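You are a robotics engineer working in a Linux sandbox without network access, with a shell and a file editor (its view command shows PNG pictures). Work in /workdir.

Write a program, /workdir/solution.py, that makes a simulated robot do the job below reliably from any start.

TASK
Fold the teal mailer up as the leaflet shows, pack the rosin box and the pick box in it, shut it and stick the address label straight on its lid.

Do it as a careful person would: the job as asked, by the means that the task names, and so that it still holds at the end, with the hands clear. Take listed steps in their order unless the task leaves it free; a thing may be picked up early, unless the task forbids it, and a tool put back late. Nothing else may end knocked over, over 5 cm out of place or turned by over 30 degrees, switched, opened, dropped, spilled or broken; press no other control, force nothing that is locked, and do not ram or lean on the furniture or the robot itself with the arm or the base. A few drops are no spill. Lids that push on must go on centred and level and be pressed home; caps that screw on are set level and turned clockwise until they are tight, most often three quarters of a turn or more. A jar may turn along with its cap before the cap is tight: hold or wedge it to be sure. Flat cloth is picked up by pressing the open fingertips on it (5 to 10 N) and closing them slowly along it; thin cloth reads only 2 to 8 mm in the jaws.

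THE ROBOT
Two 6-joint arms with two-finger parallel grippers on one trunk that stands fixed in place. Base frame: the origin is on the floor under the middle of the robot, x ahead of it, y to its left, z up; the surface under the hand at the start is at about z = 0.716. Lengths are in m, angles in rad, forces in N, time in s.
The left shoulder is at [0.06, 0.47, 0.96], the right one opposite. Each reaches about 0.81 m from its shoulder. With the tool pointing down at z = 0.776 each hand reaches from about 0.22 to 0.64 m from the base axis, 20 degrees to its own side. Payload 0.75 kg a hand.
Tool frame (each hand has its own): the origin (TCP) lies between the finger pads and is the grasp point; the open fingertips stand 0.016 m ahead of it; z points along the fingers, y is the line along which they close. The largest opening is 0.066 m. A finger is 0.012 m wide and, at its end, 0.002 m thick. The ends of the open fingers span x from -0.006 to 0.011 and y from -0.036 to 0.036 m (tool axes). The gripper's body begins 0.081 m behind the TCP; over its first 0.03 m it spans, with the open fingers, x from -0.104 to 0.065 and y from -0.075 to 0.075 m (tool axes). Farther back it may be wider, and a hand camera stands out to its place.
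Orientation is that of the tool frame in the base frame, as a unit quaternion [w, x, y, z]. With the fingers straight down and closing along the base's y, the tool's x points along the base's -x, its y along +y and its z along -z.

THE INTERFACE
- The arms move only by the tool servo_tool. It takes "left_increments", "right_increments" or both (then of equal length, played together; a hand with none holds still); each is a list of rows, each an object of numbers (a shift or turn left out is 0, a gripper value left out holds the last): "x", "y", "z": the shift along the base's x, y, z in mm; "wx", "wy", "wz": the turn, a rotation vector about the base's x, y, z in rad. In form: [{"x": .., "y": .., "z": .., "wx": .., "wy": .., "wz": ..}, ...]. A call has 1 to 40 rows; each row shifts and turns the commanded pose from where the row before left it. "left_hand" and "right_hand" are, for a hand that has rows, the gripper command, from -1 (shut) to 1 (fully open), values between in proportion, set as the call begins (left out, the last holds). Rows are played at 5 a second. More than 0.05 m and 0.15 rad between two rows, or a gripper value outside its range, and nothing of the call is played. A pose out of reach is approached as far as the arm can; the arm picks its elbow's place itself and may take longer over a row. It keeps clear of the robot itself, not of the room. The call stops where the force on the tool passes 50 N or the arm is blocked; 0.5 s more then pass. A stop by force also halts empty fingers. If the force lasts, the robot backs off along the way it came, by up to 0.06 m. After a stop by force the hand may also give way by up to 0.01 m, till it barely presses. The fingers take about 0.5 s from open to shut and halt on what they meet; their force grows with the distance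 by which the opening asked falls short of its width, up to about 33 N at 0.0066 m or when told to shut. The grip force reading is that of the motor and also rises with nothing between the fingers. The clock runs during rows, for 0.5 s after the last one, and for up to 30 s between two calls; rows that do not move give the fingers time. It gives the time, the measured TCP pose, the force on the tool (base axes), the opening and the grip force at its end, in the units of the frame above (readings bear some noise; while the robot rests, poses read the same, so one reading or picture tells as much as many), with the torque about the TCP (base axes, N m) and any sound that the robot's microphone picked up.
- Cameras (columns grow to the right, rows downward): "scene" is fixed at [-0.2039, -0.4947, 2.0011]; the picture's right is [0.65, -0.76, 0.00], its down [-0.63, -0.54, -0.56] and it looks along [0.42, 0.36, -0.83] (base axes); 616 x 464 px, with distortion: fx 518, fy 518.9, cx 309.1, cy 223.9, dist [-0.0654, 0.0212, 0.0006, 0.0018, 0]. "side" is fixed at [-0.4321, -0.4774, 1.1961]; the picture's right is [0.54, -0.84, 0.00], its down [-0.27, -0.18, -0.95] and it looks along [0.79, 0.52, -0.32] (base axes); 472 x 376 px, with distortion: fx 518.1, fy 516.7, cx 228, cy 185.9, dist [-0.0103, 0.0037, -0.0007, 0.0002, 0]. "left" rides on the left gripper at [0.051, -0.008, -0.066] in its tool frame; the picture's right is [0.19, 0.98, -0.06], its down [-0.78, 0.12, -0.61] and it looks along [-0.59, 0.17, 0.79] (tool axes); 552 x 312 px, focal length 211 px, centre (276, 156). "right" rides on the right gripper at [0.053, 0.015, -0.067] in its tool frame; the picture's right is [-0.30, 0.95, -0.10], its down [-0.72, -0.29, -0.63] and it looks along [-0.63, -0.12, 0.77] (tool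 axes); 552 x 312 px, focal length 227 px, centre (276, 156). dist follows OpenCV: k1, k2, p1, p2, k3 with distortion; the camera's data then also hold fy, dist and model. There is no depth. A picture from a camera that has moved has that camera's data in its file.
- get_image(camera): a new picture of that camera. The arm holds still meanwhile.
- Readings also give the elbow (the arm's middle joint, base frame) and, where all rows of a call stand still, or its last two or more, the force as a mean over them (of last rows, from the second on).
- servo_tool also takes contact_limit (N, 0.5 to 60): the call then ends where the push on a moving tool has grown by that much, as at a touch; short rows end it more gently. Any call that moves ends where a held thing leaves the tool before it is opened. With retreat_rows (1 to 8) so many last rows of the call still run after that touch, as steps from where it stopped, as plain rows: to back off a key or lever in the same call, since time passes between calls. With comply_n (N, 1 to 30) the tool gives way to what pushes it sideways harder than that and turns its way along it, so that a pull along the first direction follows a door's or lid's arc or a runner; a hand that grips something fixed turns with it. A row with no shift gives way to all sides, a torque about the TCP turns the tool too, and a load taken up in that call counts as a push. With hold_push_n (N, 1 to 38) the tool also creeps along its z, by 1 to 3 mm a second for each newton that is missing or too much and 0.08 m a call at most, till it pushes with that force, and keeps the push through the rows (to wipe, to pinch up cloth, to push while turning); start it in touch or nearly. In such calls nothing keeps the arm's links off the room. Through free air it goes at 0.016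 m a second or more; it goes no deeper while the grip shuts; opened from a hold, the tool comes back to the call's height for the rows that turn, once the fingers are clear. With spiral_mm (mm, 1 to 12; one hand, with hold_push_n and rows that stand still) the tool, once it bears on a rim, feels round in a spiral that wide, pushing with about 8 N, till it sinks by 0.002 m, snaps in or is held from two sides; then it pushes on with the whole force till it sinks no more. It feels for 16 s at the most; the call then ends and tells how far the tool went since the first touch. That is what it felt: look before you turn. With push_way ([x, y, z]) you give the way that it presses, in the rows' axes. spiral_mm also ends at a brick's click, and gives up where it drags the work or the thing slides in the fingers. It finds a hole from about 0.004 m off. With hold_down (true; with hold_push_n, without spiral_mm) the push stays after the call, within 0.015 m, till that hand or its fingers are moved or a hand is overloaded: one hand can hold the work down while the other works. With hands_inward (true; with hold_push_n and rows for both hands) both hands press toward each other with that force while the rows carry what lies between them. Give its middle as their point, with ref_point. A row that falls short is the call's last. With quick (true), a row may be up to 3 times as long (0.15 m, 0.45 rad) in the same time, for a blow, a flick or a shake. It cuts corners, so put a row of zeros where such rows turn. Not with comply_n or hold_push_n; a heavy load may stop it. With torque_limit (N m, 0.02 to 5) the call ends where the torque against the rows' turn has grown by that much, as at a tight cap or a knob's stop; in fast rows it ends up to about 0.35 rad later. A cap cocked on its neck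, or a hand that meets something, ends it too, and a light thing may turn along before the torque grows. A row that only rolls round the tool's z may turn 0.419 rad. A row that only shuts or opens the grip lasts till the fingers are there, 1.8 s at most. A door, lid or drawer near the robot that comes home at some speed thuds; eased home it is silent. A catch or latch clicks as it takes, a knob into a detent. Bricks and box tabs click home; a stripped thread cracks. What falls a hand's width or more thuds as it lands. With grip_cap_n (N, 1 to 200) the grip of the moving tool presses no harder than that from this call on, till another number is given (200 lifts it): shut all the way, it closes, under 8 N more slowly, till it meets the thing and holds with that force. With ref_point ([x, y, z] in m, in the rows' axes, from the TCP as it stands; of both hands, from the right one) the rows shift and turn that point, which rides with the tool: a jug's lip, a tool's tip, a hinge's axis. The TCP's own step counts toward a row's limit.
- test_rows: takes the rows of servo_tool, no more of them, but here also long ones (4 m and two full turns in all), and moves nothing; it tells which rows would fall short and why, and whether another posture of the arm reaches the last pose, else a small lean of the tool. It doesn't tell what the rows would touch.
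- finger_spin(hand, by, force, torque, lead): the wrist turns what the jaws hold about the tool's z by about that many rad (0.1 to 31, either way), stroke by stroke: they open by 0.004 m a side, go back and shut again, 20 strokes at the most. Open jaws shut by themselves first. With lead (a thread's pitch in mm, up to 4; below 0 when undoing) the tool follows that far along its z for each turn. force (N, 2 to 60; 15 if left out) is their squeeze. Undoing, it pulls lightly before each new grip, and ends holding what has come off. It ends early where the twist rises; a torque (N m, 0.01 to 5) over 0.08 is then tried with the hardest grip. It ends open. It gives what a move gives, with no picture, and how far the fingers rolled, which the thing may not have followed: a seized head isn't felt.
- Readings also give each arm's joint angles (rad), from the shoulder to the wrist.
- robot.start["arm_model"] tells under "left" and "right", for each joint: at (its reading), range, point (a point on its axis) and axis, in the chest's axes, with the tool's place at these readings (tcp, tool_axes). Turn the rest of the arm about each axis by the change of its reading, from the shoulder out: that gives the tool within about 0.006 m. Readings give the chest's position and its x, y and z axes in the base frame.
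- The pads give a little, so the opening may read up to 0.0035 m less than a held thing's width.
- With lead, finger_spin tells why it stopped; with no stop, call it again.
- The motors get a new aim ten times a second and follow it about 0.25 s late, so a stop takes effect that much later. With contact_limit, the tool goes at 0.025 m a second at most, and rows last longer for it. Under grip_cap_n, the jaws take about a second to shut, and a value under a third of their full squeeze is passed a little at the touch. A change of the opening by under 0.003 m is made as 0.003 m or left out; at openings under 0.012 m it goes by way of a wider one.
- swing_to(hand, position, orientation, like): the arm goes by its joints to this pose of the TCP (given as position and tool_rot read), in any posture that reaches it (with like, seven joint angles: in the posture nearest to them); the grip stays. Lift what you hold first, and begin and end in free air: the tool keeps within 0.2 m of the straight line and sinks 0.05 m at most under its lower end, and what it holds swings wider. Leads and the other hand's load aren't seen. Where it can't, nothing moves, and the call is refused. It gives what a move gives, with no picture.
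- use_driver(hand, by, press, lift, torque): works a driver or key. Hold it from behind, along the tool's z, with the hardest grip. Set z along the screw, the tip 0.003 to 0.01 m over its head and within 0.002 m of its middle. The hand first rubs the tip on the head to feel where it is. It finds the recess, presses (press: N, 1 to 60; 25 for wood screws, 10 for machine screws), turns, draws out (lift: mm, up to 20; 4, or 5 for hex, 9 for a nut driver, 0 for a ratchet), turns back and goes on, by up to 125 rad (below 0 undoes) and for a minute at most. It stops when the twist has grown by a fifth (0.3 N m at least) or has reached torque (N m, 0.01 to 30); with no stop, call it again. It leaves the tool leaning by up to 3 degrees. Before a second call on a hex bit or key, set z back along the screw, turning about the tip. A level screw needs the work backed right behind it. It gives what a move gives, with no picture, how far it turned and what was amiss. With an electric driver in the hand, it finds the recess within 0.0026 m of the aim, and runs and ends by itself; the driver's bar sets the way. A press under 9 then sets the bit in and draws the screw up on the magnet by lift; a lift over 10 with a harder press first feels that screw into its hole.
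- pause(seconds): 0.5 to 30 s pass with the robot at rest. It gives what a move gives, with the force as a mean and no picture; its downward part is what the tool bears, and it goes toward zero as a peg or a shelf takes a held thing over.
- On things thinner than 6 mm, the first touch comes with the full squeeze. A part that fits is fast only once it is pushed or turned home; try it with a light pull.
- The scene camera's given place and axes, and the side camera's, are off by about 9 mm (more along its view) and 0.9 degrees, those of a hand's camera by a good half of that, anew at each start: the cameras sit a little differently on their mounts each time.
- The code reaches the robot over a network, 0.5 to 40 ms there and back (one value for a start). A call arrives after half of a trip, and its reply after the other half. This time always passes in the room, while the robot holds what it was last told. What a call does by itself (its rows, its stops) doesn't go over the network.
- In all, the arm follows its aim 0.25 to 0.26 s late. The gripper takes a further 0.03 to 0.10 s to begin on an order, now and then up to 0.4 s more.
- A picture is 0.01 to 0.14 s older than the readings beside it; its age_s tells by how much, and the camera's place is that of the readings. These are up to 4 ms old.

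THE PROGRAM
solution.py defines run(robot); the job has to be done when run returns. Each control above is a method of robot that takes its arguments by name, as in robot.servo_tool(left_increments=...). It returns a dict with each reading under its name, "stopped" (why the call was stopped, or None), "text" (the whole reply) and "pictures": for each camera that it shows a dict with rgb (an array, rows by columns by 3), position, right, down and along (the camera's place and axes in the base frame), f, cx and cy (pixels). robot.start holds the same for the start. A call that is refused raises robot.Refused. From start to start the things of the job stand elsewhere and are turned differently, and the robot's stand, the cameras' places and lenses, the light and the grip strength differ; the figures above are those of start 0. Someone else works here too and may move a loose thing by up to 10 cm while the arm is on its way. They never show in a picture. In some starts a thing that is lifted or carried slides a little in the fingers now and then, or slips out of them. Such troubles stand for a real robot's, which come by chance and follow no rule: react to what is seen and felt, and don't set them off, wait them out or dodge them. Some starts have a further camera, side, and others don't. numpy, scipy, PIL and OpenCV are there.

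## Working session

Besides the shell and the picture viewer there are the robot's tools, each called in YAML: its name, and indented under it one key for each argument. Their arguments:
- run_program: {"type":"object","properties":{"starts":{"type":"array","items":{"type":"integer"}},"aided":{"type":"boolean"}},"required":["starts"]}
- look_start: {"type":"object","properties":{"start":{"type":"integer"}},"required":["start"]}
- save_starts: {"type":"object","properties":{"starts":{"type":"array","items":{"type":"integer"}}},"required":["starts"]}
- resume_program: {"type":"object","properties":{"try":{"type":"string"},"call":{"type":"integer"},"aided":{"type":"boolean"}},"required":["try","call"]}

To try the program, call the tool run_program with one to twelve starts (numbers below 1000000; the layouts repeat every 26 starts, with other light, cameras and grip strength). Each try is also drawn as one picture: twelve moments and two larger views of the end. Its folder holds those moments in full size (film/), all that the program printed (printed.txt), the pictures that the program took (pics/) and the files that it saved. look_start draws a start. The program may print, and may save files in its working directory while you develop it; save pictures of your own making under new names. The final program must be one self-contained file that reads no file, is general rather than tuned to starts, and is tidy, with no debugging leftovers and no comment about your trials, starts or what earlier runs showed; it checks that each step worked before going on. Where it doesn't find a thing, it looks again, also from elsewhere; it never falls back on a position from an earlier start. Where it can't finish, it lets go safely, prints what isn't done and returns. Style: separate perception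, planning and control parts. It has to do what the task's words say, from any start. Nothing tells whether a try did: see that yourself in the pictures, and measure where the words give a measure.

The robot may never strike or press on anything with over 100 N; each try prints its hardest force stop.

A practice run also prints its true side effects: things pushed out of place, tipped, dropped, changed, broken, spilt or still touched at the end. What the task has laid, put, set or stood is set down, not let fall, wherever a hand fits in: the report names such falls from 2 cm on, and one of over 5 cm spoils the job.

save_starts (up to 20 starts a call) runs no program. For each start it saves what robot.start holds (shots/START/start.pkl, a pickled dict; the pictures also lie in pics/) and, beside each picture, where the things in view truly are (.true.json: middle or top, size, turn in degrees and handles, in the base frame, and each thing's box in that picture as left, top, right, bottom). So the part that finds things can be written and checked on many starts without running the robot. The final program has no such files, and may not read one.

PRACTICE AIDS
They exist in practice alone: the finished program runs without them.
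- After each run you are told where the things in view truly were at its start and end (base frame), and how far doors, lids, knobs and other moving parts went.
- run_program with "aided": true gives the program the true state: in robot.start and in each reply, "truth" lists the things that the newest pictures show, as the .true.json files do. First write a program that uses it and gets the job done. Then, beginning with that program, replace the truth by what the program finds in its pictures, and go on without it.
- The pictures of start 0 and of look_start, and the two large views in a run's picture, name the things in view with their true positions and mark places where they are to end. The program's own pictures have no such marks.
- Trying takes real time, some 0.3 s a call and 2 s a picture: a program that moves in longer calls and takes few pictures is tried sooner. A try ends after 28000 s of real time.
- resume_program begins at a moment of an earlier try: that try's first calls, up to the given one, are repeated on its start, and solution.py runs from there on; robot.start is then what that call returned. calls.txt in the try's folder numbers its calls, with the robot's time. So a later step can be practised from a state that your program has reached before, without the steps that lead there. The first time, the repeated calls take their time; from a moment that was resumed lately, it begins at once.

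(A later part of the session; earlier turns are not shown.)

```bash
cd /workdir && sed -n 520,700p src/f_skills.py
```

```text
        seat = self.world.mailer * BOX_SEATS[name]
        self.at(seat).settle(hand, BOX_GRIP.moved(z=76), within=2, carrying=True)
        self.put_box(hand, seat)
        self.grip(hand, 66)
        self.see_packed(hand, name, seat)
        self.go(hand, BOX_GRIP.moved(x=170, y=-20, z=110))
        self.fly(hand, PARKED)

    def see_packed(self, hand, name, seat):
        self.bench.things[name] = seat
        self.check(self.bench.trace_box(name, self.arms.look(hand)) and self.bench.packed(name), f"the {name} is not in the mailer")

    def see_feeder(self, hand):
        self.check("feeder" in self.bench.things, "the label is not in sight")
        self.give_way(OTHER[hand], self.bench.things["feeder"])
        for _ in range(2):
            label, views = self.bench.things["feeder"] * LABEL_ON_FEEDER, []
            for place in plan_label_views(self.room, hand, label):
                with suppress(Trouble):
                    self.at(label).fly(hand, place, opening=66)
                views.append(self.arms.look(hand))
            if self.bench.trace_label(views):
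                return self.bench.things["feeder"]
        raise Trouble("the label is not where it was")

    def nudge_feeder(self, hand):
        """Push the feeder a little away from the robot, with the fingers astride the near corner beside the label.

        The push comes from a finger's upright pad: its sloping back would wedge the feeder onto the table.
        """
        touch, feeder = Place(50, -77, 62, fore=-11, twist=32, aside=-33), self.bench.things["feeder"]
        arc = plan_nudge(self.room, hand, feeder)
        self.at(feeder).fly(hand, touch.moved(z=60), opening=66)
        self.at(feeder).settle(hand, touch.moved(z=22))
        self.arms.move({hand: [frame * touch.pose(hand) for frame in arc]}, speed=0.04)
        self.bench.things["feeder"] = arc[-1]
        self.at(arc[-1]).go(hand, touch.moved(y=-10), touch.moved(y=-10, z=60))

    def find_label(self, hand):
        for _ in range(3):
            if plan_label_grip(self.room, self.see_feeder(hand))[0]:
                break
            self.nudge_feeder(hand)
        self.fly(hand, PARKED)

    def take_label(self, hand, grip):
        """Take the label's overhanging corner from the side and peel the label off its feeder."""
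        near, (over, beside, _) = self.at(self.see_feeder(hand) * LABEL_ON_FEEDER), label_approach(grip)
        near.fly(hand, over, opening=20)
        near.settle(hand, beside)
        near.settle(hand, grip, within=2)
        self.grip(hand, 0)
        near.go(hand, *[grip.moved(y=y, z=z) for y, z in ((2, 15), (8, 35), (20, 60), (20, 90))], speed=0.04)

    def see_label(self, hand, droop=Pose()):
        """Where this hand's camera sees the label on the lid or, if it hangs over the lid with this droop, where it would land."""
        view = self.arms.look(hand)
        self.world.loosen_mailer(2 * MM, 0.015)
        self.world.see_mailer(view)
        seat = self.world.mailer * LABEL_SEAT
        self.check(self.bench.shows_label(view, seat * droop), "the label is not at the lid")
        pose, _, plain = trace_rectangle([view], seat * droop, LABEL, 0.08)
        return pose * droop.inverse() if plain > 0.3 else seat

    def line_up_label(self, hand, hover):
        """Straighten the held label in the air, since its glue catches at the first touch. Gives the frame of the grip."""
        helper, corner = OTHER[hand], hover.pose(hand).p
        droop = Pose.about(corner, cross(EZ, unit([-SIDE[hand], 0.7, 0])), 14 * DEG) * Pose(corner * EZ)
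        self.at(self.world.mailer * LABEL_SEAT).fly(hand, hover.moved(x=75, y=7, z=42, out=-20))
        self.fly(helper, PARKED)
        self.expect({"back": 90, "lid": 91, "tuck": 89, "left wing": 92, "right wing": 92}, 0.5)
        self.survey(helper)
        frame = self.world.mailer * LABEL_SEAT
        self.at(frame).fly(hand, hover.moved(z=15))
        self.at(frame).fly(helper, LABEL_WATCH, opening=66)
        for _ in range(4):
            self.at(frame).settle(hand, hover.moved(z=8), hover)
            seen = self.see_label(helper, droop)
            error = seen.twist_to(self.world.mailer * LABEL_SEAT) * [1, 1, 0, 0, 0, 1]
            frame = seen.nudged(error) * seen.inverse() * frame
            if np.linalg.norm(error[:2]) < 2.5 * MM and abs(error[5]) < 1.2 * DEG:
                break
        return frame

    def lay_label(self, hand, grip):
        """The label would stick to a finger that lets go of it in the air, so the other hand tacks it down first."""
        self.take_label(hand, grip)
        hover, *landing = (grip.but(z=z, out=out) for z, out in ((36, 84), (26, 82), (18, 77), (10, 70), (3.5, 64)))
        try:
            frame = self.line_up_label(hand, hover)
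        except Trouble:
            frame = self.line_up_label(hand, hover)
        helper, seat = OTHER[hand], self.world.mailer * LABEL_SEAT
        tack, loose = Place(15, 7, 0, out=25), landing[-1].but(aside=-3)
        self.at(frame).go(hand, *landing, speed=0.03)
        self.at(seat).go(helper, tack.moved(z=12), opening=40, free=True)
        self.at(seat).go(helper, tack, tack.but(press=10), speed=0.03)
        self.at(frame).go(hand, loose, opening=6)
        self.at(frame).go(hand, loose.moved(x=25, y=-10), speed=0.02)
        self.at(frame).go(hand, loose.moved(x=80, y=-20, z=50))
        self.fly(hand, PARKED, opening=66)
        self.at(seat).go(helper, tack, tack.moved(z=20))
        self.fly(helper, PARKED, opening=66)

    def press_label(self, hand):
        """Dab all over the label with both fingertips, working away from where it already sticks."""
        self.at(self.world.mailer * LABEL_SEAT).fly(hand, LABEL_WATCH, opening=66)
        label = self.at(self.see_label(hand))
        dabs = [Place(x, y, 0, out=10) for line, x in enumerate(np.linspace(24, -24, 5))
                for y in np.linspace(17, -17, 5) * (-1) ** line]
        label.go(hand, *[dab.but(z=z, press=0 if z else 7) for dab in dabs for z in (5, 4, 0, 0, 5, 5)], opening=42)
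        label.go(hand, LABEL_WATCH, opening=66)
        self.fly(hand, PARKED)

    def check_label(self, hand):
        self.at(self.world.mailer * LABEL_SEAT).fly(hand, LABEL_WATCH, opening=66)
        askew = wrap(self.see_label(hand).yaw - self.world.mailer.yaw)
        self.fly(hand, PARKED)
        self.check(abs(askew) < 5 * DEG, "the label sits askew")


class Rehearsal(Handling):
    """Goes through a step without the robot, to learn how much room it takes."""

    def __init__(self, world):
        super().__init__(copy.deepcopy(world), None)
        self.tracks = {hand: [(PARKED.pose(hand), FULL_OPENING)] for hand in HANDS}

    def sweep(self, step, hand):
        card = card_points(self.world.creases)
        self.perform(step, hand)
        self.expect(step.creases)
        return Sweep(self.tracks, card)

    def drag_sweeps(self, hand):
        return [Sweep.of(hand, track[-1:], opening) for track, opening in self.drag_tracks(hand, 1, False)]

    def go(self, hand, *places, opening=None, **_):
        track, to_mailer = self.tracks[hand], self.world.mailer.inverse()
        track += [(to_mailer * pose, track[-1][1] if opening is None else opening * MM) for pose in self.poses(hand, places)]

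    fly = settle = go

    def point(self, hand, place):
        return [place.values[axis] for axis in "xyz"]

    def grip(self, hand, opening, **_):
        return 60

    def force(self, hand):
        return HOLD_FORCE

    def clicks(self):
        return 0

    def take_box(self, hand, name):
        self.carried[hand] = None, 60

    def see_label(self, *_):
        return self.world.mailer * LABEL_SEAT

    def skip(self, *_, **__):
        pass

    wait = survey = check = see_packed = find_label = take_label = skip


def rehearse(world, steps):
    """For each of the steps in turn: its sweep for each hand that may do it; and each hand's sweeps in sliding the mailer before it."""
    sweeps, drags = [], []
    for step in steps:
        tries = {hand: Rehearsal(world) for hand in step.hands}
        drags.append([tries[step.hands[0]].drag_sweeps(hand) for hand in HANDS])
        sweeps.append({hand: tries[hand].sweep(step, hand) for hand in step.hands})
        world = tries[step.hands[0]].world
    return sweeps, drags
```

```bash
cd /workdir && cat src/g_job.py src/d_control.py
```

```text
# ======================================================================================
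# The job
# ======================================================================================

CALIBRATION = (Place(40, 50, 170, fore=-5, twist=90), Place(30, -10, 130, out=15, twist=63), Place(10, 40, 110),
               Place(115, 10, 70, out=25), Place(120, -50, 75, fore=-10, twist=-59), Place(100, -40, 60, out=10),
               Place(110, 60, 65, out=30, twist=90), Place(120, 0, 90, out=-5, twist=121),
               Place(100, -20, 200, out=10, fore=12, twist=100))
OVERLOOK = (Place(200, -45, 210), Place(350, -45, 210), Place(500, -65, 210))
TRIES = 5

# What shows that a step worked: the degrees at which its creases usually rest and by how much they may fall short,
# the number of tabs that have clicked home by then, and the box that is in the mailer.
# A step that was cut short is done again, unless it can be done only once and has worked all the same.
# The step that lays the label also names the grip by which it is taken.
Step = namedtuple("Step", "words skill hands creases short clicks box once grip", defaults=({}, 0, 0, None, False, None))


class Job(Handling):
    def __init__(self, robot):
        world = World(robot.start)
        super().__init__(world, Arms(robot, world))
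        self.done = 0

    def agenda(self):
        """The steps that are still to do, in the leaflet's order."""
        things = self.bench.things if self.bench else {}
        takers = {name: [plan_box_grip(self.room, name, things[name])[1]] if name in things else HANDS for name in BOXES}
        nearer = "left" if "feeder" in things and things["feeder"].p[1] > 0 else "right"
        labeller, grip = plan_label_grip(self.room, things["feeder"])[1:] if "feeder" in things else (nearer, LABEL_GRIPS[0])
        return [
            Step("raise the back wall", "raise_back_wall", HANDS, {"back": 41}, 16, once=True),
            Step("raise the front wall", "raise_front_wall", HANDS, {"front": 41}, 16, once=True),
            Step("fold the back wall", "fold_back_wall", HANDS, {"back": 90}, 11),
            Step("fold the front wall", "fold_front_wall", HANDS, {"front": 89}, 11),
            *[Step(f"fold the {side} ears in", "fold_ears", [side], {f"{side} front ear": 94, f"{side} back ear": 94}, 35)
              for side in HANDS],
            *[Step(f"roll the {side} side wall in", "fold_side", [side],
                   {f"{side} {part}": 90 for part in ("outer", "top", "inner")}, 20, clicks, once=True)
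              for side, clicks in zip(HANDS, (2, 4))],
            *[Step(f"pack the {name}", "pack", takers[name], box=name, once=True) for name in BOX_SEATS],
            Step("fold the tuck flap", "fold_tuck", HANDS, {"tuck": 56}, 18),
            *[Step(f"fold the lid's {side} wing", "fold_wing", [side], {f"{side} wing": 94}, 16) for side in HANDS[::-1]],
            Step("shut the lid", "shut_lid", HANDS, {"lid": 91}, 8),
            Step("find the label", "find_label", [nearer]),
            Step("lay the label on the lid", "lay_label", [labeller], grip=grip),
            Step("press the label down", "press_label", [OTHER[labeller]]),
            Step("see that the label is straight", "check_label", [OTHER[labeller]]),
        ][self.done:]

    # ---- looking -----------------------------------------------------------------------

    def tour(self, hand, hands, places):
        """A picture from each of the places that the hand can reach."""
        for place in places:
            try:
                hands.fly(hand, place, opening=66)
            except Trouble:
                continue
            yield self.arms.look(hand)
        self.ahead().fly(hand, ASIDE)

    def overlook(self):
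        """Pictures of the whole table."""
        views = [view for hand in HANDS for view in self.tour(hand, self.ahead(), OVERLOOK)]
        return views + [self.arms.look(camera) for camera in self.world.fixed]

    def calibrate(self):
        """Learn the errors of arms and cameras from views of the flat blank. Gives the widest of these views."""
        world, arms = self.world, self.arms
        arms.move({hand: self.ahead().poses(hand, [ASIDE]) for hand in HANDS}, free=True)
        views = [arms.look(camera) for camera in (*world.fixed, *HANDS)]
        score, pose = locate_blank(world, views)
        if score <= 0.5:
            score, pose = locate_blank(world, self.overlook())
        self.check(score > 0.5, "the mailer is not in sight")
        world.assume_mailer(pose, 12 * MM, 0.05)
        wide = {view.camera: view for view in views}
        for camera in world.fixed:
            world.see_mailer(wide[camera])
        over = self.ahead(*np.clip(pose([0, 0.03, 0])[:2], (0.32, -0.08), (0.37, 0.06)))
        for hand in HANDS:
            for count, view in enumerate(self.tour(hand, over, CALIBRATION)):
                if count < 2:
                    world.see_fingers(view)
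                good, sought = world.see_mailer(view, 0.45)
                if good < 0.45 * sought:
                    self.survey(hand)
                wide[hand] = view
        return list(wide.values())

    def look_around(self, earlier=()):
        """Find the things on the table from above."""
        bench, views = self.bench, self.overlook()
        bench.map_table([*views, *earlier])
        if earlier:
            bench.find_stand()
            bench.find_wall()
        bench.find_feeder(views)
        for name in self.loose_boxes():
            bench.find_box(name, views)

    def loose_boxes(self):
        return [step.box for step in self.agenda() if step.box]

    def prepare(self):
        views = self.calibrate()
        self.bench = Bench(self.world, views)
        self.look_around(views)

    # ---- making room -------------------------------------------------------------------

    def clear_boxes(self, busy):
        """Carry the boxes out of the work area. Returns whether any lay in it."""
        things = self.bench.things
        grips = {name: plan_box_grip(self.room, name, things[name]) for name in self.loose_boxes()
                 if name in things and busy.query(things[name].p[:2])[0] < np.hypot(*BOXES[name][:2]) / 2 + 0.025}
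        for name in sorted(grips, key=lambda name: -grips[name][0]):
            hand = grips[name][1]
            self.take_box(hand, name)
            spot = plan_parking(self.room, self.bench, busy, name, hand, things[name]) or things[name]
            self.move_box(hand, spot)
            things[name] = spot
        return bool(grips)

    def make_room(self, steps, failures):
        """Clear the boxes away and slide the mailer until the first of the steps has room. Gives the hand for it."""
        sweeps, drags = rehearse(self.world, steps)
        for _ in range(5):
            plan = plan_stations(self.room, sweeps, drags, failures)
            station, hand = plan[0]
            if (station or not steps[0].box) and self.clear_boxes(work_area(self.world, plan, sweeps)) and not station:
                self.park()
            if not station:
                break
            for goal in plan_slide(self.room, station):
                self.drag(goal)
        return hand

    # ---- doing the steps ---------------------------------------------------------------

    def back_off(self):
        """Set down what is held, let go, and draw the hands out the way that they point; a hand that holds the mailer goes last."""
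        for hand, (frame, width) in list(self.carried.items()):
            with suppress(Trouble):
                if abs(self.grip(hand, 0) - width) < 5:
                    self.arms.move({hand: self.world.tip(hand).shifted(40 * MM * EZ)}, carrying=True)
                    self.move_box(hand, frame)
        self.carried.clear()
        for hand in sorted(HANDS, key=self.force):
            tip = self.world.tip(hand)
            clear = tip.shifted(10 * MM * EZ - 75 * MM * tip.R[:, 2])
            with suppress(Trouble):
                self.arms.move({hand: [tip, tip.shifted(4 * MM * EZ), clear]}, speed=0.06,
                               grip={hand: self.world.opening[hand] + 22 * MM}, grip_cap_n=200)
            with suppress(Trouble):
                self.ahead().fly(hand, ASIDE, opening=66)

    def inspect(self, step):
        """Look whether the step has had its effect. Gives the pictures."""
        self.expect(step.creases, 4)
        doubtful = step.creases and not 0 < step.clicks <= self.clicks()
        views = self.survey(*HANDS, guesses=[{name: share * angle for name, angle in step.creases.items()}
                                             for share in (0.05, 0.55) if doubtful])
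        for name, angle in step.creases.items():
            self.check(self.angle(name) > angle - step.short, f"the {name} crease is at {self.angle(name):.0f} degrees")
        self.check(self.clicks() >= step.clicks, "a tab has not clicked into its slot")
        self.check(not step.box or self.bench.packed(step.box), f"the {step.box} is not in the mailer")
        return views

    def recover(self, step, begun):
        """Get clear and take stock after some trouble. Returns whether the step can count as done."""
        self.back_off()
        with suppress(Trouble):
            self.survey(*HANDS, guesses=[step.creases] * begun)
        try:
            self.look_around()
            self.park()
            return begun and bool(self.inspect(step)) and step.once
        except Trouble:
            return False

    def do_next_step(self):
        begun = False
        for failures in range(TRIES):
            steps = self.agenda()
            try:
                hand = self.make_room(steps, failures)
                begun = True
                self.perform(steps[0], hand)
                views = self.inspect(steps[0])
                for name in set(self.loose_boxes()) - {steps[0].box}:
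                    self.bench.follow_box(name, views)
                break
            except Trouble as trouble:
                if failures == TRIES - 1:
                    raise
                print(f"Trying again to {steps[0].words}: {trouble}.")
                if self.recover(steps[0], begun):
                    break
        self.done += 1

    def work(self):
        self.prepare()
        while self.agenda():
            self.do_next_step()


def run(robot):
    job = Job(robot)
    try:
        job.work()
        print("Done: the mailer is folded, packed, shut and labelled.")
    except (Trouble, robot.Refused) as trouble:
        job.back_off()
        print(f"Stopped: {trouble}. Not done: {', '.join(step.words for step in job.agenda())}.")
# ======================================================================================
# Control
# ======================================================================================

class Trouble(Exception):
    """A step cannot be done or did not work."""


def row(twist):
    return dict(zip(("x", "y", "z", "wx", "wy", "wz"), np.r_[twist[:3] / MM, twist[3:]].tolist()))


class Servo:
    """Learns how far one soft arm rests from its command, so that commands can lead by that much.

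    Its unknowns: the error of the command as booked here (6), and each joint's friction (6) and sag (6).
    """

    STIFFNESS = np.array([100, 265, 227, 78, 37, 10.0])

    def __init__(self, arm, q):
        self.arm = arm
        self.state = np.r_[np.zeros(6), 3, 19, 10, 5, 5, 6, 0, 3.7, 1.5, 16, 3, 0] * 1e-3
        self.cov = np.diag(np.square(np.r_[np.zeros(6), 2, 6, 4, 2, 2, 2, 0.1, 0.7, 1.5, 8, 8, 20] * 1e-3))
        self.way = np.zeros(6)
        self.rebook(q)

    def rebook(self, q):
        """Guess the robot's own command anew, after it has set it by itself."""
        self.command = self.arm.forward(q + self.lead(q, 0))
        self.state[:6] = 0
        self.cov[:6] = 0
        self.cov[:, :6] = 0
        self.cov[:6, :6] = np.diag([0.012] * 3 + [0.04] * 3) ** 2

    @staticmethod
    def loaded(weight):
        """The friction of the two big joints grows with the weight that they bear."""
        return np.r_[1, 0.4 + 0.6 * abs(weight[1]) / 7, 0.6 + 0.4 * abs(weight[2]) / 3, 1, 1, 1]

    def lead(self, q, way):
        weight = self.arm.gravity(q)
        return self.state[6:12] * self.loaded(weight) * way - self.state[12:] * weight

    def bearable(self, q, push):
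        """The share of a push that, with the joints' friction on top, stays under the robot's force stop."""
        friction = np.linalg.pinv(self.arm.jacobian(q).T, 1e-2) @ (self.STIFFNESS * (self.lead(q, self.way) - self.lead(q, 0)))
        return next((share for share in (1, 0.9, 0.8, 0.7) if np.linalg.norm((share * push + friction)[:3]) < 43), 0.6)

    def learn(self, q, settled):
        """Update from where the arm came to rest in free air; settled marks joints that kept one way."""
        aim = self.arm.inverse(self.command, q)
        if aim is None:
            return
        weight = self.arm.gravity(q)
        to_joints = np.linalg.pinv(self.arm.jacobian(aim), 1e-3)
        slopes = np.c_[-to_joints[:, :3], -to_joints[:, 3:] @ self.command.R,
                       np.diag(self.way * self.loaded(weight)), -np.diag(weight)]
        noise = np.where(settled, [0.002, 0.003, 0.004, 0.005, 0.005, 0.005], self.state[6:12] + 0.005)
        surprise = aim - q - slopes @ self.state
        self.cov += np.diag(np.square(np.r_[[0.1] * 3, [0.2] * 3, [0.15] * 6, 0, 0.03, 0.08, 0.5, 0.5, 1] * 1e-3))
        expected = slopes @ self.cov @ slopes.T
        noise = noise ** 2 * np.maximum(1, surprise ** 2 / (np.diag(expected) + noise ** 2) / 3)
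        gain = self.cov @ slopes.T @ np.linalg.inv(expected + np.diag(noise))
        self.state += gain @ surprise
        self.cov -= gain @ slopes @ self.cov
        self.command = self.command.nudged(np.r_[self.state[:3], self.command.R @ self.state[3:6]])
        self.state[:6] = 0


class Arms:
    """Moves the fingertips along paths given in the world's frame."""

    def __init__(self, robot, world):
        self.robot, self.world = robot, world
        self.reading = robot.start
        self.servos = {hand: Servo(world.arms[hand], world.joints[hand]) for hand in HANDS}
        self.push = {hand: np.zeros(6) for hand in HANDS}
        self.heard = ""

    def look(self, camera):
        view = View(camera, self.robot.get_image(camera=camera)["pictures"][camera])
        self.world.place(view)
        return view

    def _call(self, **arguments):
        self.reading = self.robot.servo_tool(**arguments)
        self.world.follow(self.reading)
        self.heard += self.reading["text"]
        return not self.reading["stopped"] and "out of reach" not in self.reading["text"]

    def force(self, hand):
        return np.linalg.norm(self.reading[hand + "_contact_force"])

    def _take_over(self, moving, overloaded):
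        """After a stop both commands are the measured poses: book that, and restore an idle hand's."""
        wanted = {hand: servo.command for hand, servo in self.servos.items()}
        for hand in HANDS if self.reading["stopped"] else moving:
            self.servos[hand].rebook(self.world.joints[hand])
        for hand, servo in self.servos.items():
            if hand not in moving and self.reading["stopped"]:
                owed = servo.command.twist_to(wanted[hand]) * (0.7 if hand == overloaded else 1)
                servo.command = servo.command.nudged(owed)
                if not self._call(**{hand + "_increments": [row(owed / 4)] * 4}):
                    self._take_over(HANDS, None)

    def joint_path(self, hand, tips, seed=None):
        """True joint angles for each fingertip pose, or None if one is out of reach."""
        arm, to_base, from_tip = self.world.arms[hand], self.world.base(hand).inverse(), TIP.inverse()
        path = [self.world.true_joints(hand) if seed is None else seed]
        for tip in tips:
            path.append(arm.inverse(to_base * tip * from_tip, path[-1]))
            if path[-1] is None:
                return None
        return np.array(path) if arm.slack(np.array(path[1:])) > -0.02 else None

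    def swing(self, hand, goal):
        """Poses along the straight line to the goal, turned as the joints would turn them."""
        arm, base, start = self.world.arms[hand], self.world.base(hand), self.world.tip(hand)
        first = self.world.true_joints(hand)
        last = arm.posture(base.inverse() * goal * TIP.inverse(), first)
        if last is None:
            raise Trouble(f"the {hand} hand cannot reach where it has to go")
        return [Pose(start.p + share * (goal.p - start.p), base.R @ arm.forward(first + share * (last - first)).R)
                for share in (0.25, 0.5, 0.75, 1)]

    def _rows(self, hand, tips, pushes):
        """Rows that lead the soft joints so that the fingertips follow the poses and give the pushes."""
        world, servo, arm = self.world, self.servos[hand], self.world.arms[hand]
        path = self.joint_path(hand, tips)
        if path is None:
            raise Trouble(f"the {hand} hand cannot reach where it has to go")
        rows, travel = [], world.travel[hand]
        for before, true, push in zip(path, path[1:], pushes):
            to_joints = (arm.jacobian(true, (arm.forward(true) * TIP).p) / servo.STIFFNESS).T
            load, more_load = to_joints @ push, to_joints @ (push - self.push[hand])
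            servo.way = np.clip(servo.way + (true - before + more_load) / 0.0015, -1, 1)
            travel = np.clip(travel + (true - before) / 0.0015, -1, 1)
            q = true - world.joint_error(hand, true, travel)
            aim = q + servo.lead(q, servo.way) + load * servo.bearable(q, push)
            command = arm.forward(np.clip(aim, *(arm.limits + [0.01, -0.01]).T))
            step = servo.command.twist_to(command)
            step /= max(1, np.linalg.norm(step[:3]) / 0.049, np.linalg.norm(step[3:]) / 0.148)
            servo.command, self.push[hand] = servo.command.nudged(step), push
            rows.append(row(step))
        last = np.diff(path[-6:], axis=0)
        return rows, np.all(last * servo.way > -1e-4, axis=0) & (np.abs(last.sum(axis=0)) > 0.006)

    def move(self, paths, speed=0.12, push=None, grip=None, free=False, carrying=False, **options):
        """Take each hand through its list of fingertip poses, the lists in step with each other.

        push: the force and torque that a hand is to exert (one for the path, or one for each pose);
        grip: its opening; free: nothing is touched, so the servo may learn from the move;
        carrying: it matters if something slips from the fingers.
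        """
        paths = {hand: [path] if isinstance(path, Pose) else list(path) for hand, path in paths.items()}
        count = max(map(len, paths.values()))
        corners, forces = {}, {}
        for hand, path in paths.items():
            corners[hand] = [self.world.tip(hand)] + path + path[-1:] * (count - len(path))
            wanted = np.broadcast_to((push or {}).get(hand, np.zeros(6)), (count, 6))
            forces[hand] = np.vstack([self.push[hand], wanted])
        tips, pushes = {hand: [] for hand in paths}, {hand: [] for hand in paths}
        for i in range(count):
            twists = {hand: corners[hand][i].twist_to(corners[hand][i + 1]) for hand in paths}
            steps = int(max(max(np.linalg.norm(t[:3]) / (0.2 * speed), np.linalg.norm(t[3:]) / 0.11)
                            for t in twists.values())) + 1
            shares = list(np.arange(1, steps + 1) / steps)
            if i == count - 1:
                shares[-1:] = [1 - 0.4 / steps, 1 - 0.1 / steps, 1]
            for hand in paths:
                tips[hand] += [corners[hand][i].nudged(twists[hand] * s) for s in shares]
                pushes[hand] += [forces[hand][i] * (1 - s) + forces[hand][i + 1] * s for s in shares]
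        options.update({hand + "_hand": float(np.clip(2 * width / FULL_OPENING - 1, -1, 1))
                        for hand, width in (grip or {}).items()})
        done, total = 0, len(next(iter(tips.values())))
        if any(self.joint_path(hand, tips[hand]) is None for hand in paths):
            raise Trouble("a hand cannot reach where it has to go")
        while done < total:
            plans = {hand: self._rows(hand, tips[hand][done:done + 40], pushes[hand][done:done + 40]) for hand in paths}
            if self._call(**{hand + "_increments": rows for hand, (rows, _) in plans.items()}, **options):
                done += 40
                continue
            stop = re.search(r"stopped in row (\d+) \((\w+) hand\)", self.reading["text"])
            harmless = stop and (stop[2] not in paths or "held thing left" in self.reading["text"] and not carrying)
            self._take_over(paths, stop and stop[2])
            if not harmless:
                raise Trouble("a move was cut short")
            done, free = done + int(stop[1]), False
        if free:
            for hand, (_, settled) in plans.items():
                self.servos[hand].learn(self.world.joints[hand], settled)

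    def reach(self, paths, within=1.5 * MM, **options):
        """A move through free air, corrected until the fingertips are where they should be."""
        self.move(paths, free=True, **options)
        goals = {hand: path[-1] for hand, path in paths.items()}
        for _ in range(3):
            off = {hand: [goal] for hand, goal in goals.items()
                   if np.linalg.norm(goal.p - self.world.tip(hand).p) > within}
            if off:
                self.move(off, speed=0.06, free=True)

    def grip(self, hand, width, **options):
        self._call(**{hand + "_increments": [{"x": 0.0}] * 3,
                      hand + "_hand": float(np.clip(2 * width / FULL_OPENING - 1, -1, 1))}, **options)
        return self.world.opening[hand]
```

```bash
cd /workdir && sed -n 330,641p src/c_perception.py
```

```text
        """Move the mailer and its unsure creases to where its silhouette covers the teal best."""
        spreads = np.sqrt(np.diag(self.cov))
        unsure = [i for i in self.at["creases"] if spreads[i] > 5 * DEG]
        index = np.r_[self.at["mailer"][[0, 1, 5]], unsure].astype(int)
        scale, expected = np.r_[0.03, 0.03, 0.15, spreads[unsure]], self.state[index]

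        def worth(offsets):
            self.state[index] = expected + offsets * scale
            self.state[unsure] = self.state[unsure].clip(-45 * DEG, 105 * DEG)
            return self.cover(views).sum() - 0.004 * np.log1p(offsets ** 2).sum()

        shifts = np.linspace(-4, 4, 7)
        best = max((np.r_[x, y, np.zeros(len(index) - 2)] for x in shifts for y in shifts), key=worth)
        for steps in ((0.5, 1, 2, 3, 4), (0.5, 1, 2), (0.25, 0.5, 1, 2, 3), (0.15, 0.4), (0.08, 0.25), (0.05, 0.15)):
            for way in np.eye(len(index)):
                best = max((best + step * way for step in np.r_[0, steps, np.negative(steps)]), key=worth)
        worth(best)
        self.assume(index, self.state[index], np.r_[7 * MM, 7 * MM, 0.04, np.full(len(unsure), 4.9 * DEG)])

    def see_mailer(self, view, least_share=0.3):
        """Fit everything to the mailer's outline against what lies behind it."""
        owners, flat_points, flat_tangents, flat_outwards = EDGES
        signal, tealness = view.teal_excess, view.tealness
        inside, outside = tealness > 0.1, (tealness < 0) & (view.brightness > 70)

        def measure(reach_of):
            camera_motion = self.place(view)
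            poses = panel_poses(self.mailer, self.creases)
            turns = np.array([poses[name].R for name in PANELS])[owners]
            points = np.einsum("nij,nj->ni", turns, flat_points) + np.array([poses[name].p for name in PANELS])[owners]
            tangents, outwards = (np.einsum("nij,nj->ni", turns, v) for v in (flat_tangents, flat_outwards))
            sight = unit(view.pose.p - points)
            facing = np.sum(sight * turns[:, :, 2], axis=1)
            points = points + turns[:, :, 2] * (np.sign(facing) * CARD / 2)[:, None]
            pixels, normals, by_point = view.across(points, tangents, outwards)
            keep = view.shows(points) & (np.abs(facing) > 0.15)
            for beyond in (5, 1.8 * MM * np.linalg.norm(by_point, axis=1, keepdims=True)):
                keep &= np.isinf(card_hits(poses, view.pose.p, view.pose.p + view.rays(pixels + beyond * normals)))
            keep &= view.sample(view.brightness, pixels) > 50
            if not keep.any():
                return [], [], 1
            points, by_point = points[keep], by_point[keep]
            slopes = -np.c_[by_point, cross(points - view.pose.p, by_point)] @ camera_motion
            slopes[:, self.at["mailer"]] = np.c_[by_point, cross(points - self.mailer.p, by_point)]
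            for index, name in enumerate(PANELS):
                mine = owners[keep] == index
                while name != "floor" and mine.any():
                    panel = PANELS[name]
                    swing = cross(poses[name].R @ panel.axis, points[mine] - poses[name](panel.pivot))
                    slopes[mine, self.at[name][0]] = np.sum(swing * by_point[mine], axis=1)
                    name = panel.parent
            offsets, found = find_steps(view, pixels[keep], normals[keep], reach_of(slopes), signal, inside, outside)
            return offsets[found], slopes[found], len(points)

        result = self._update(measure, least_share)
        self.place(view)
        return result

    def find_mailer(self, views, guesses):
        """Fit the mailer as it is believed to be or, if that does clearly better, with one of the guesses at its creases.

        Returns whether it looks like the pictures then.
        """
        before, trials = (self.state, self.cov), []
        for guess in ({}, *guesses):
            self.state, self.cov = copy.deepcopy(before)
            self.assume_creases(guess, 12)
            self.place_all(views)
            self.search_mailer(views)
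            good, sought = np.sum([self.see_mailer(view) for view in views], axis=0)
            teal = self.cover(self.place_all(views)).sum() / len(views)
            trials.append(((0.95 if guess else 1) * good - sought / 3 + 4000 * teal, self.state, self.cov))
        _, self.state, self.cov = max(trials, key=lambda trial: trial[0])
        votes = self.cover(self.place_all(views))
        return votes[votes > 0].sum() > 0.7 * np.abs(votes).sum()


class Chart:
    """A grid of cells in the x-y plane of a pose, onto which pictures are laid."""

    def __init__(self, pose, reach, cell):
        self.cell = cell
        self.xs, self.ys = (np.arange(-round(r / cell), round(r / cell) + 1) * cell for r in reach)
        self.points = pose(np.stack(np.meshgrid(self.xs, self.ys, 0), axis=-1)[:, :, 0])

    @staticmethod
    def level(height):
        return Chart(Pose([0.45, 0, height]), (0.5, 0.76), 4 * MM)

    def lay(self, view, image):
        return view.sample(image.astype(np.float32), view.project(self.points)) * view.shows(self.points)

    def edges(self, view):
        """How plainly the picture's colour steps along x, and along y."""
        colours = np.array([self.lay(view, channel) for channel in np.moveaxis(np.sqrt(view.rgb), 2, 0)])
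        steps = np.linalg.norm(np.gradient(colours, axis=(2, 1)), axis=1) * view.shows(self.points, 8)
        return np.clip(steps - steps[::-1], 0, 1) ** 0.5

    def match(self, layers, yaws):
        """The best score and pose of a pattern; each layer pairs evidence with weighted outlines."""
        half = int(max(np.abs(outline).max() for _, parts in layers for outline, _ in parts) * 1.42 / self.cell)
        best = (-np.inf, None)
        for yaw in yaws:
            scores = 1
            for evidence, parts in layers:
                shape = np.zeros((2 * half + 1,) * 2, np.float32)
                for outline, weight in parts:
                    corners = (outline @ rotation(EZ * yaw).T)[:, :2] / self.cell + half
                    cv2.fillConvexPoly(shape, np.round(corners * 16).astype(np.int32), weight, shift=4)
                fits = cv2.filter2D(evidence.astype(np.float32), -1, shape / shape[shape > 0].sum(), borderType=cv2.BORDER_CONSTANT)
                scores *= np.maximum(fits, 0) ** (1 / len(layers))
            _, score, _, (column, line) = cv2.minMaxLoc(scores)
            if score > best[0]:
                best = score, Pose(self.points[line, column], rotation(EZ * yaw))
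        return best


def locate_blank(world, views):
    """A score and the rough pose of the flat blank: its shape matched to the teal seen on the table."""
    chart = Chart.level(world.table + CARD)
    evidence = sum(chart.lay(view, view.teal_votes) for view in views)
    return chart.match([(evidence, [(panel.outline, 1) for panel in PANELS.values()])], np.arange(-180, 180, 3) * DEG)


def fit_rectangle(views, guess, size, play, reach, turns):
    """The level rectangle near the guess whose sides show best in the pictures.

    Its size may differ by the share play. Gives its pose, its size and how plain its weakest side is.
    """
    best = (-np.inf,)
    for turn in turns:
        frame = guess.turned(turn)
        chart = Chart(frame, np.array(size[:2]) / 2 + reach, 1 * MM)
        edges = np.mean([chart.edges(view) for view in views], axis=0)
        found = []
        for axis, (places, others) in enumerate(((chart.xs, chart.ys), (chart.ys, chart.xs))):
            profile = np.compress(np.abs(others) < 0.45 * size[1 - axis], edges[axis], axis).mean(axis=axis)
            pairs = np.sqrt(profile * profile[:, None] + 1e-6) * (np.abs((places - places[:, None]) / size[axis] - 1) <= play)
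            pairs *= np.exp(-((places + places[:, None]) / 0.045) ** 2)
            sides = list(np.unravel_index(pairs.argmax(), pairs.shape))
            found.append((pairs.max(), places[sides].mean(), np.ptp(places[sides]), profile[sides].min()))
        scores, middle, sides, plain = np.array(found).T
        if scores.sum() > best[0]:
            best = scores.sum(), frame * Pose([*middle, 0]), sides, plain.min()
    return best[1:]


def trace_rectangle(views, guess, size, play):
    """fit_rectangle from coarse to fine."""
    guess, sides, _ = fit_rectangle(views, guess, size, play, 16 * MM, np.arange(-21, 22, 3) * DEG)
    return fit_rectangle(views, guess, sides, 0.06, 4 * MM, np.arange(-3, 3.1, 0.5) * DEG)


class Bench:
    """What lies on the table besides the mailer, told by how it differs from the table's colour."""

    def __init__(self, world, views):
        """The views show the flat blank; the table's colour in each camera is taken from around it."""
        self.world = world
        self.things = {}    # poses of the middles of their footprints
        self.chart, self.bare = Chart.level(world.table), None
        ring = world.mailer(EDGES[1] + 20 * MM * EDGES[3])
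        samples = {}
        for view in views:
            column, line = view.project(ring[view.shows(ring)]).astype(int).T
            samples.setdefault(view.camera, []).extend(view.chroma[line, column][view.teal_votes[line, column] < 0])
        self.wood = {camera: np.median(found, axis=0) for camera, found in samples.items() if len(found) > 20}

    def tint(self, view):
        """Each pixel's colour along the table's (1 = the same) and across it."""
        wood = self.wood[view.camera]
        return view.chroma @ wood / (wood @ wood), view.chroma @ [wood[1], -wood[0]] / (wood @ wood)

    def share(self, views, height, test):
        """For each cell at this height above the table: the share of the pictures in which it passes the test."""
        chart = Chart.level(self.world.table + height)
        passed, seen = 0, 0.5
        for view in views:
            if view.camera in self.wood:
                passes = test(view)
                passed, seen = passed + chart.lay(view, passes), seen + chart.lay(view, passes | (view.brightness > 75))
        return passed / seen

    def is_bare(self, view):
        along, across = self.tint(view)
        return (np.abs(along - 1.15) < 0.55) & (np.abs(across) < 0.25) & (view.brightness > 60) | (view.teal_votes > 0)

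    def is_white(self, view):
        return (self.tint(view)[0] < 0.6) & (view.rgb.min(axis=2) > 120) & (view.tealness < 0.08)

    def is_red(self, view):
        redder, yellower = np.moveaxis(view.chroma - self.wood[view.camera], 2, 0)
        return (redder > 0.25) & (redder > yellower + 0.3) & (view.brightness > 50)

    def is_yellow(self, view):
        redder, yellower = np.moveaxis(view.chroma - self.wood[view.camera], 2, 0)
        return (yellower - 1.5 * redder > 0.25) & (yellower > -0.1) & (view.brightness > 70) & (view.tealness < 0)

    def map_table(self, views):
        self.bare = np.clip(4 * (self.share(views, 0, self.is_bare) - 0.4), -1, 1)

    def note(self, name, found, least):
        score, pose = found
        if score > least:
            self.things[name] = pose
        return score > least

    def find_stand(self):
        """The leaflet's stand covers the table, which is bare before it and beside one end."""
        width, depth, rim = *STAND[:2], 0.03
        front = [(rectangle((width, rim)) - (depth - inside * rim) / 2 * EY, inside) for inside in (1, -1)]
        ends = [[(rectangle((rim, 0.8 * depth)) + [side * (width - inside * rim) / 2, -0.1 * depth, 0], inside)
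                 for inside in (1, -1)] for side in (1, -1)]
        found = [self.chart.match([(-self.bare, parts) for parts in ([(rectangle(STAND), 1)], front, end)],
                                  np.arange(-130, -49, 2) * DEG) for end in ends]
        return self.note("stand", max(found, key=lambda each: each[0]), 0.5)

    def find_wall(self):
        """The wall is where the bare table ends; the stand hides part of that edge."""
        bare, strip = self.bare * (self.chart.points[..., 0] > 0.55), rectangle((1.0, 0.08))
        if "stand" in self.things:
            bare[np.abs(self.things["stand"].inverse()(self.chart.points)[..., 0]) < STAND[0] / 2 + 0.02] = 0
        return self.note("wall", self.chart.match([(-bare, [(strip + 0.04 * EY, 1)]), (bare, [(strip - 0.04 * EY, 1)])],
                                                  np.arange(-120, -59, 3) * DEG), 0.45)

    def find_feeder(self, views):
        """A white patch on a block; of the best matches, that on which a hand camera sees the label's edges."""
        white, found = self.share(views, FEEDER[2], self.is_white), []
        for _ in range(3):
            score, pose = self.chart.match([(-self.bare, [(rectangle(FEEDER, 0.025), -1), (rectangle(FEEDER), 1)]),
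                                            (white, [(rectangle(FEEDER, 0.04), -0.15), (LABEL_ON_FEEDER(rectangle(LABEL)), 1)])],
                                           np.arange(-180, 180, 4) * DEG)
            label = pose * LABEL_ON_FEEDER
            plain = max(trace_rectangle([view], label, LABEL, 0.08)[2] for view in views if view.camera in HANDS)
            found.append(((score + plain) / 2, pose))
            white *= np.linalg.norm((self.chart.points - label.p)[..., :2], axis=2) > 0.08
        return self.note("feeder", max(found, key=lambda each: each[0]), 0.45)

    def match_box(self, name, views):
        """A box shows coloured ends with a white band between them, and table or card around it."""
        size = BOXES[name]
        top, band = rectangle(size), rectangle(size) * [1, BOX_BAND, 1]
        ring, rim = rectangle(size, 0.03), (rectangle(size, 0.006), 0)
        colour, white, bare = (self.share(views, size[2], test)
                               for test in (self.is_red if name == "rosin box" else self.is_yellow, self.is_white, self.is_bare))
        return self.chart.match([(colour, [(ring, -0.2), rim, (top, 1), (band, 0)]), (white, [(ring, -0.2), rim, (band, 1)]),
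                                 (bare, [(ring, 1), rim])], np.arange(0, 180, 10) * DEG)

    def find_box(self, name, views):
        groups = [views] + [[view] for view in views if view.camera in HANDS]
        return self.note(name, max((self.match_box(name, group) for group in groups), key=lambda found: found[0]), 0.15)

    def follow_box(self, name, views):
        """Notice if views that were not aimed at a box plainly show that it has been shifted."""
        score, pose = self.match_box(name, views)
        if name in self.things and 25 * MM < np.linalg.norm(pose.p - self.things[name].p) < 120 * MM:
            self.note(name, (score, pose), 0.35)

    def spot_box(self, name, view, guess):
        """A score and the pose of a box's top near the guess, turned any way: by its edges and those of its band."""
        width, length = np.array(BOXES[name][:2]) / (2 * MM)
        strokes = [(0, x, y) for x in (-1, 1) for y in (-0.4, 0.4)] + [(1, 0, y) for y in (-1, -BOX_BAND, BOX_BAND, 1)]
        red, found = self.is_red(view), []
        for turn in np.arange(-90, 90, 6) * DEG:
            chart = Chart(guess.turned(turn), (0.1, 0.1), 2 * MM)
            sides, ends = chart.edges(view)
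            lines = (cv2.dilate(cv2.blur(sides, (1, int(length / 2))), np.ones((1, 3))),
                     cv2.dilate(cv2.blur(ends, (int(0.9 * width), 1)), np.ones((3, 1))))
            scores = np.mean([shift(np.abs(lines[axis]) ** 0.5, (y * length / 2, x * width / 2), order=0)
                              for axis, x, y in strokes], axis=0) ** 2
            scores *= (cv2.blur(chart.lay(view, red), (17, 17)) > 0.03) == (name == "rosin box")
            least_turn = wrap(turn, np.pi / 2) if width == length else turn
            found.append((scores.max(), Pose(chart.points.reshape(-1, 3)[scores.argmax()], guess.turned(least_turn).R)))
        return max(found, key=lambda each: each[0])

    def trace_box(self, name, view):
        """Sharpen a box's pose from a close view. Returns whether it is there."""
        lift = BOXES[name][2] * EZ
        score, top = self.spot_box(name, view, self.things[name].shifted(lift))
        top = fit_rectangle([view], top, BOXES[name], 0.12, 7 * MM, np.arange(-6, 6.1, 1) * DEG)[0]
        return self.note(name, (score, top.shifted(-lift)), 0.68)

    def packed(self, name):
        """Whether the box lies between the mailer's walls, clear of where the lid's flaps go."""
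        if name not in self.things or self.world.creases["front"] < 45 * DEG:
            return False
        corners = (self.world.mailer.inverse() * self.things[name])(rectangle(BOXES[name]))
        return bool(np.all(np.abs(corners[:, :2]) < [78 * MM, 52 * MM]))

    def shows_label(self, view, pose):
        return Chart(pose, np.array(LABEL) / 2, 2 * MM).lay(view, self.is_white(view)).mean() > 0.15

    def trace_label(self, views):
        """Sharpen the feeder's pose, height included, from close views of the label on it."""
        guess = self.things["feeder"] * LABEL_ON_FEEDER
        chart = Chart(Pose(guess.p), (0.16, 0.16), 2 * MM)
        white = np.mean([chart.lay(view, self.is_white(view)) for view in views], axis=0)
        score, found = chart.match([(white, [(rectangle(LABEL, 0.015), -0.7), (rectangle(LABEL), 1)])],
                                   guess.yaw + np.arange(-45, 46, 3) * DEG)
        if not self.note("feeder", (score, found * LABEL_ON_FEEDER.inverse()), 0.4):
            found = guess
        fits = [trace_rectangle([view], found, LABEL, 0.08) for view in views]
        weight = 0.05 * np.outer(EZ, EZ)
        pull = weight @ guess.p
        for view, (pose, _, _) in zip(views, fits):
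            sight = unit(pose.p - view.pose.p)
            across = np.eye(3) - np.outer(sight, sight)
            weight, pull = weight + across, pull + across @ pose.p
        label = Pose(np.linalg.solve(weight, pull), fits[0][0].toward(fits[-1][0], 0.5).R)
        return self.note("feeder", (min(plain for _, _, plain in fits), label * LABEL_ON_FEEDER.inverse()), 0.55)
```

```bash
cd /workdir && cat dev/lib.py dev/common.py dev/sum.sh dev/b.sh dev/l.sh dev/pics.py; ls -la runs/105_start78 runs/105_start81
```

```text
import glob,pickle,sys,json,os
src=''.join(open(f).read() for f in sorted(glob.glob('/workdir/src/*.py')))+open('/workdir/dev/devlib.py').read()
exec(compile(src,'all','exec'),globals())
def load_pics(d):
    P=pickle.load(open(f'/workdir/{d}/pics.pkl' if d[0]!='/' else d+'/pics.pkl','rb'))
    for p in P:
        if p['data']['rgb'].ndim<3: p['data']['rgb']=cv2.imdecode(p['data']['rgb'],1)
        p['world']=thaw(pickle.loads(p['world']))
    return P
def load_ck(d,n=None):
    c=pickle.load(open(f'/workdir/{d}/ck.pkl','rb')); n,T,o=pickle.loads(zlib.decompress(base64.b64decode(c[max(c) if n is None else n]))); return T,thaw(o)
def views_of(d):
    P=load_pics(d); T,j=load_ck(d); W=j.world; out=[]
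    for p in P:
        v=View(p['camera'],p['data']); w=p['world']; s=W.state.copy()
        for h in HANDS: s[W.at[h,'drift']]=0
        w.state=s; w.place(v); v.n=p['n']; out.append(v)
    return out,W,T
S12=(0,2,3,5,6,7,13,15,16,19,23,25)

def allck(d):
    c=pickle.load(open(f'{d}/ck.pkl','rb'))
    def get(n):
        if n in c: r=pickle.loads(zlib.decompress(base64.b64decode(c[n]))); return r[1],thaw(r[2])
    return get,sorted(c)
def sync(w,spread=1): w.assume_creases({n:SPY.T['teal mailer '+t]['now'] for n,t in TN.items() if 'teal mailer '+t in SPY.T},spread)
def now(n): return SPY.T['teal mailer '+TN[n]]['now']
def pp(p): return f"{iv(p.p[:2]*1e3)}/{p.yaw/DEG:.0f}" if p else '-'
def traced(cls,name,show=None):
    f=getattr(cls,name)
    def g(self,*a,**k):
        if not isinstance(self,Rehearsal): SPY.p('#',SPY.n,name,*[pp(x) if isinstance(x,Pose) else x for x in (*a,*k.values()) if isinstance(x,(str,Pose))]); autock(self.arms)
        return f(self,*a,**k)
    g.__name__=name; setattr(cls,name,g)
def steps(j,last=99):
    while j.agenda() and j.done<last: j.do_next_step()
def begin(robot,quick=True):
    global plan_stations
    for n in 'raise_back_wall raise_front_wall fold_back_wall fold_front_wall fold_ears fold_side pinch square_front lock_side fold_tuck fold_wing shut_lid'.split(): traced(Folding,n)
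    for n in 'drag take_box put_box pack lay_label press_label find_label nudge_feeder'.split(): traced(Handling,n)
    for n in 'look_around recover'.split(): traced(Job,n)
    ps,note,init=plan_stations,Bench.note,Trouble.__init__
    def plan_stations(*a):
        r=ps(*a)
        if r[0][0]: SPY.p('  plan',*[h[0].upper()+(pp(s) if s else '') for s,h in r])
        return r
    def _note(self,name,found,least):
        t=SPY.T.get({'feeder':'address label'}.get(name,name)); p=found[1]*LABEL_ON_FEEDER if name=='feeder' else found[1]
        if least!=.35 or found[0]>.28 and t and np.linalg.norm((p.p-t['centre'])[:2])>.015: SPY.p('  note',name,f'{found[0]:.2f}',pp(p),*([f"err {iv((p.p-t['centre'])*1e3)}/{wrap(p.yaw/DEG-t['yaw'],90):.0f}"] if t else []))
        return note(self,name,found,least)
    survey=Hands.survey
    def _survey(self,*h,**k):
        r=survey(self,*h,**k)
        if 'teal mailer' in SPY.T:
            bad={n:now(n) for n,t in TN.items() if 'teal mailer '+t in SPY.T and abs(now(n)-self.angle(n))>(25 if n[-3:] in('ear','top','ner') else 8)}
            if bad: SPY.p('  WRONG',*[f'{SHORT[n]} {self.angle(n):.0f} is {v:.0f}' for n,v in bad.items()])
        else: SPY.p('  est',pp(self.world.mailer),*[f'{SHORT[n]}={self.angle(n):.0f}' for n in TN if abs(self.angle(n))>3])
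        return r
    def _init(self,*a):
        init(self,*a); SPY.p('TROUBLE',SPY.n,*a,'<',*[f.name for f in traceback.extract_stack()[::-1] if f.name not in 'g _init check move _move go fly settle reach'.split()][:2])
    Bench.note,Hands.survey,Trouble.__init__=_note,_survey,_init
    j=restore() if 'STATE' in globals() else Job(robot)
    SPY.job=j; SPY.world=j.world; return j
def ft(j,h):
    w=j.world; t=w.mailer.inverse()*w.tip(h); o=w.opening[h]/2; SPY.p('   tips',(t([[0,-o,0],[0,o,0]])*1e3).round(1).tolist(),'ff',j.arms.reading[h+'_finger_force'])
#!/bin/bash
# sum.sh [run number] : troubles and end state of each try of a batch
cd /workdir; R=${1:-$(ls runs | tail -1 | cut -c1-3)}
for d in runs/${R}_*; do echo "== $d $(grep -c '^# [0-9]* \(drag\|carry\)' $d/log.txt) slides; last $(grep '^#' $d/log.txt | tail -1)"; grep -E "TROUBLE|EXC|passed its limit|blocked|out of reach" $d/log.txt | grep -v "swing tour\|inspect recover" | sed 's/|.*stopped in/ stopped in/; s/(the readings.*//' | cut -c1-140 | head -${HEAD:-8}; done
#!/bin/bash
# b.sh "python statements using j" [run dir, call] : build solution.py for the robot
cd /workdir; (cat src/*.py dev/devlib.py dev/common.py; echo "def main(robot):"; echo "    j=begin(robot); $1") > solution.py
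if [ -n "$3" ]; then python3 -c "
import pickle;c=pickle.load(open('$2/ck.pkl','rb'))
assert $3 in c,sorted(c)
print('\nSTATE=%r'%c[$3])" >> solution.py; elif [ -n "$2" ]; then echo "STATE='$(tail -1 $2)'" >> solution.py; fi; python3 -m py_compile solution.py
#!/bin/bash
# l.sh dir first last : log lines of these calls
D=$1; [ -d "$D" ] || D=/workdir/runs/$1
awk -v a=$2 -v b=$3 '{ if ($1 ~ /^[0-9]+$/) n=$1; else if ($1=="#") n=$2; if (n>=a && n<=b) print }' $D/log.txt | grep -v "pause \[''\]\|pause \[\]" | sed 's/(the readings are from.*//; s/head pan, tilt: \[[^]]*\]//' | cut -c1-${CUT:-170}
# pics.py dir cols scale over n1 n2 ... : the program's pictures with these call numbers
exec(open('/workdir/dev/lib.py').read())
d=sys.argv[1]; d=d if os.path.isdir(d) else 'runs/'+d; cols=int(sys.argv[2]); sc=float(sys.argv[3]); ns=[]
for a in sys.argv[5:]:
    a=a.split('-'); ns+=range(int(a[0]),int(a[-1])+1)
P=load_pics(d); get,cks=allck(d); out=[]
for p in P:
    if p['n'] not in ns: continue
    if sys.argv[4]=='1': im=cv2.resize(overlay(get(min(c for c in cks if c>=p['n']))[1].world,View(p['camera'],p['data'])),None,fx=.5*sc,fy=.5*sc,interpolation=cv2.INTER_AREA)
    else:
        im=p['data']['rgb'][:,:,::-1]; im=cv2.resize(im[::-1,::-1] if p['camera'] in HANDS else im,None,fx=sc,fy=sc,interpolation=cv2.INTER_AREA if sc<1 else cv2.INTER_CUBIC)
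    H,W=int(312*sc),int(552*sc); t=np.zeros((H,W,3),'u1'); y=max(0,(im.shape[0]-H)//2); x=max(0,(im.shape[1]-W)//2); c=im[y:y+H,x:x+W]; t[:c.shape[0],:c.shape[1]]=c
    cv2.putText(t,f"{p['n']} {p['camera']}",(3,14),0,.5,(0,0,255),1); out.append(t)
while len(out)%cols: out.append(out[0]*0)
cv2.imwrite('v/a.png',np.vstack([np.hstack(out[i:i+cols]) for i in range(0,len(out),cols)]))
runs/105_start78:
total 246044
drwxr-xr-x   4 agent agent      4096 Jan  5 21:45 .
drwxr-xr-x 200 agent agent      4096 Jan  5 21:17 ..
-rw-r--r--   1 agent agent     12413 Jan  1  1970 calls.txt
-rw-r--r--   1 agent agent 180080694 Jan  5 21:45 ck.pkl
drwxr-xr-x   2 agent agent      4096 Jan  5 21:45 film
-rw-r--r--   1 agent agent   1360371 Jan  1  1970 film.png
-rw-r--r--   1 agent agent     17459 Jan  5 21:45 log.txt
drwxr-xr-x   2 agent agent     20480 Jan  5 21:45 pics
-rw-r--r--   1 agent agent  70286749 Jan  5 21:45 pics.pkl
-rw-r--r--   1 agent agent       276 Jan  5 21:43 printed.txt
-rw-r--r--   1 agent agent    128687 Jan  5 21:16 solution.py

runs/105_start81:
total 375976
drwxr-xr-x   4 agent agent      4096 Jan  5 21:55 .
drwxr-xr-x 200 agent agent      4096 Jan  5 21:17 ..
-rw-r--r--   1 agent agent     17881 Jan  1  1970 calls.txt
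-rw-r--r--   1 agent agent 297844264 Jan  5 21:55 ck.pkl
drwxr-xr-x   2 agent agent      4096 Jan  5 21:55 film
-rw-r--r--   1 agent agent   1376354 Jan  1  1970 film.png
-rw-r--r--   1 agent agent     26520 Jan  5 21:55 log.txt
drwxr-xr-x   2 agent agent     20480 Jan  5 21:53 pics
-rw-r--r--   1 agent agent  85540575 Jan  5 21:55 pics.pkl
-rw-r--r--   1 agent agent       340 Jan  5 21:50 printed.txt
-rw-r--r--   1 agent agent    128687 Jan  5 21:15 solution.py
```

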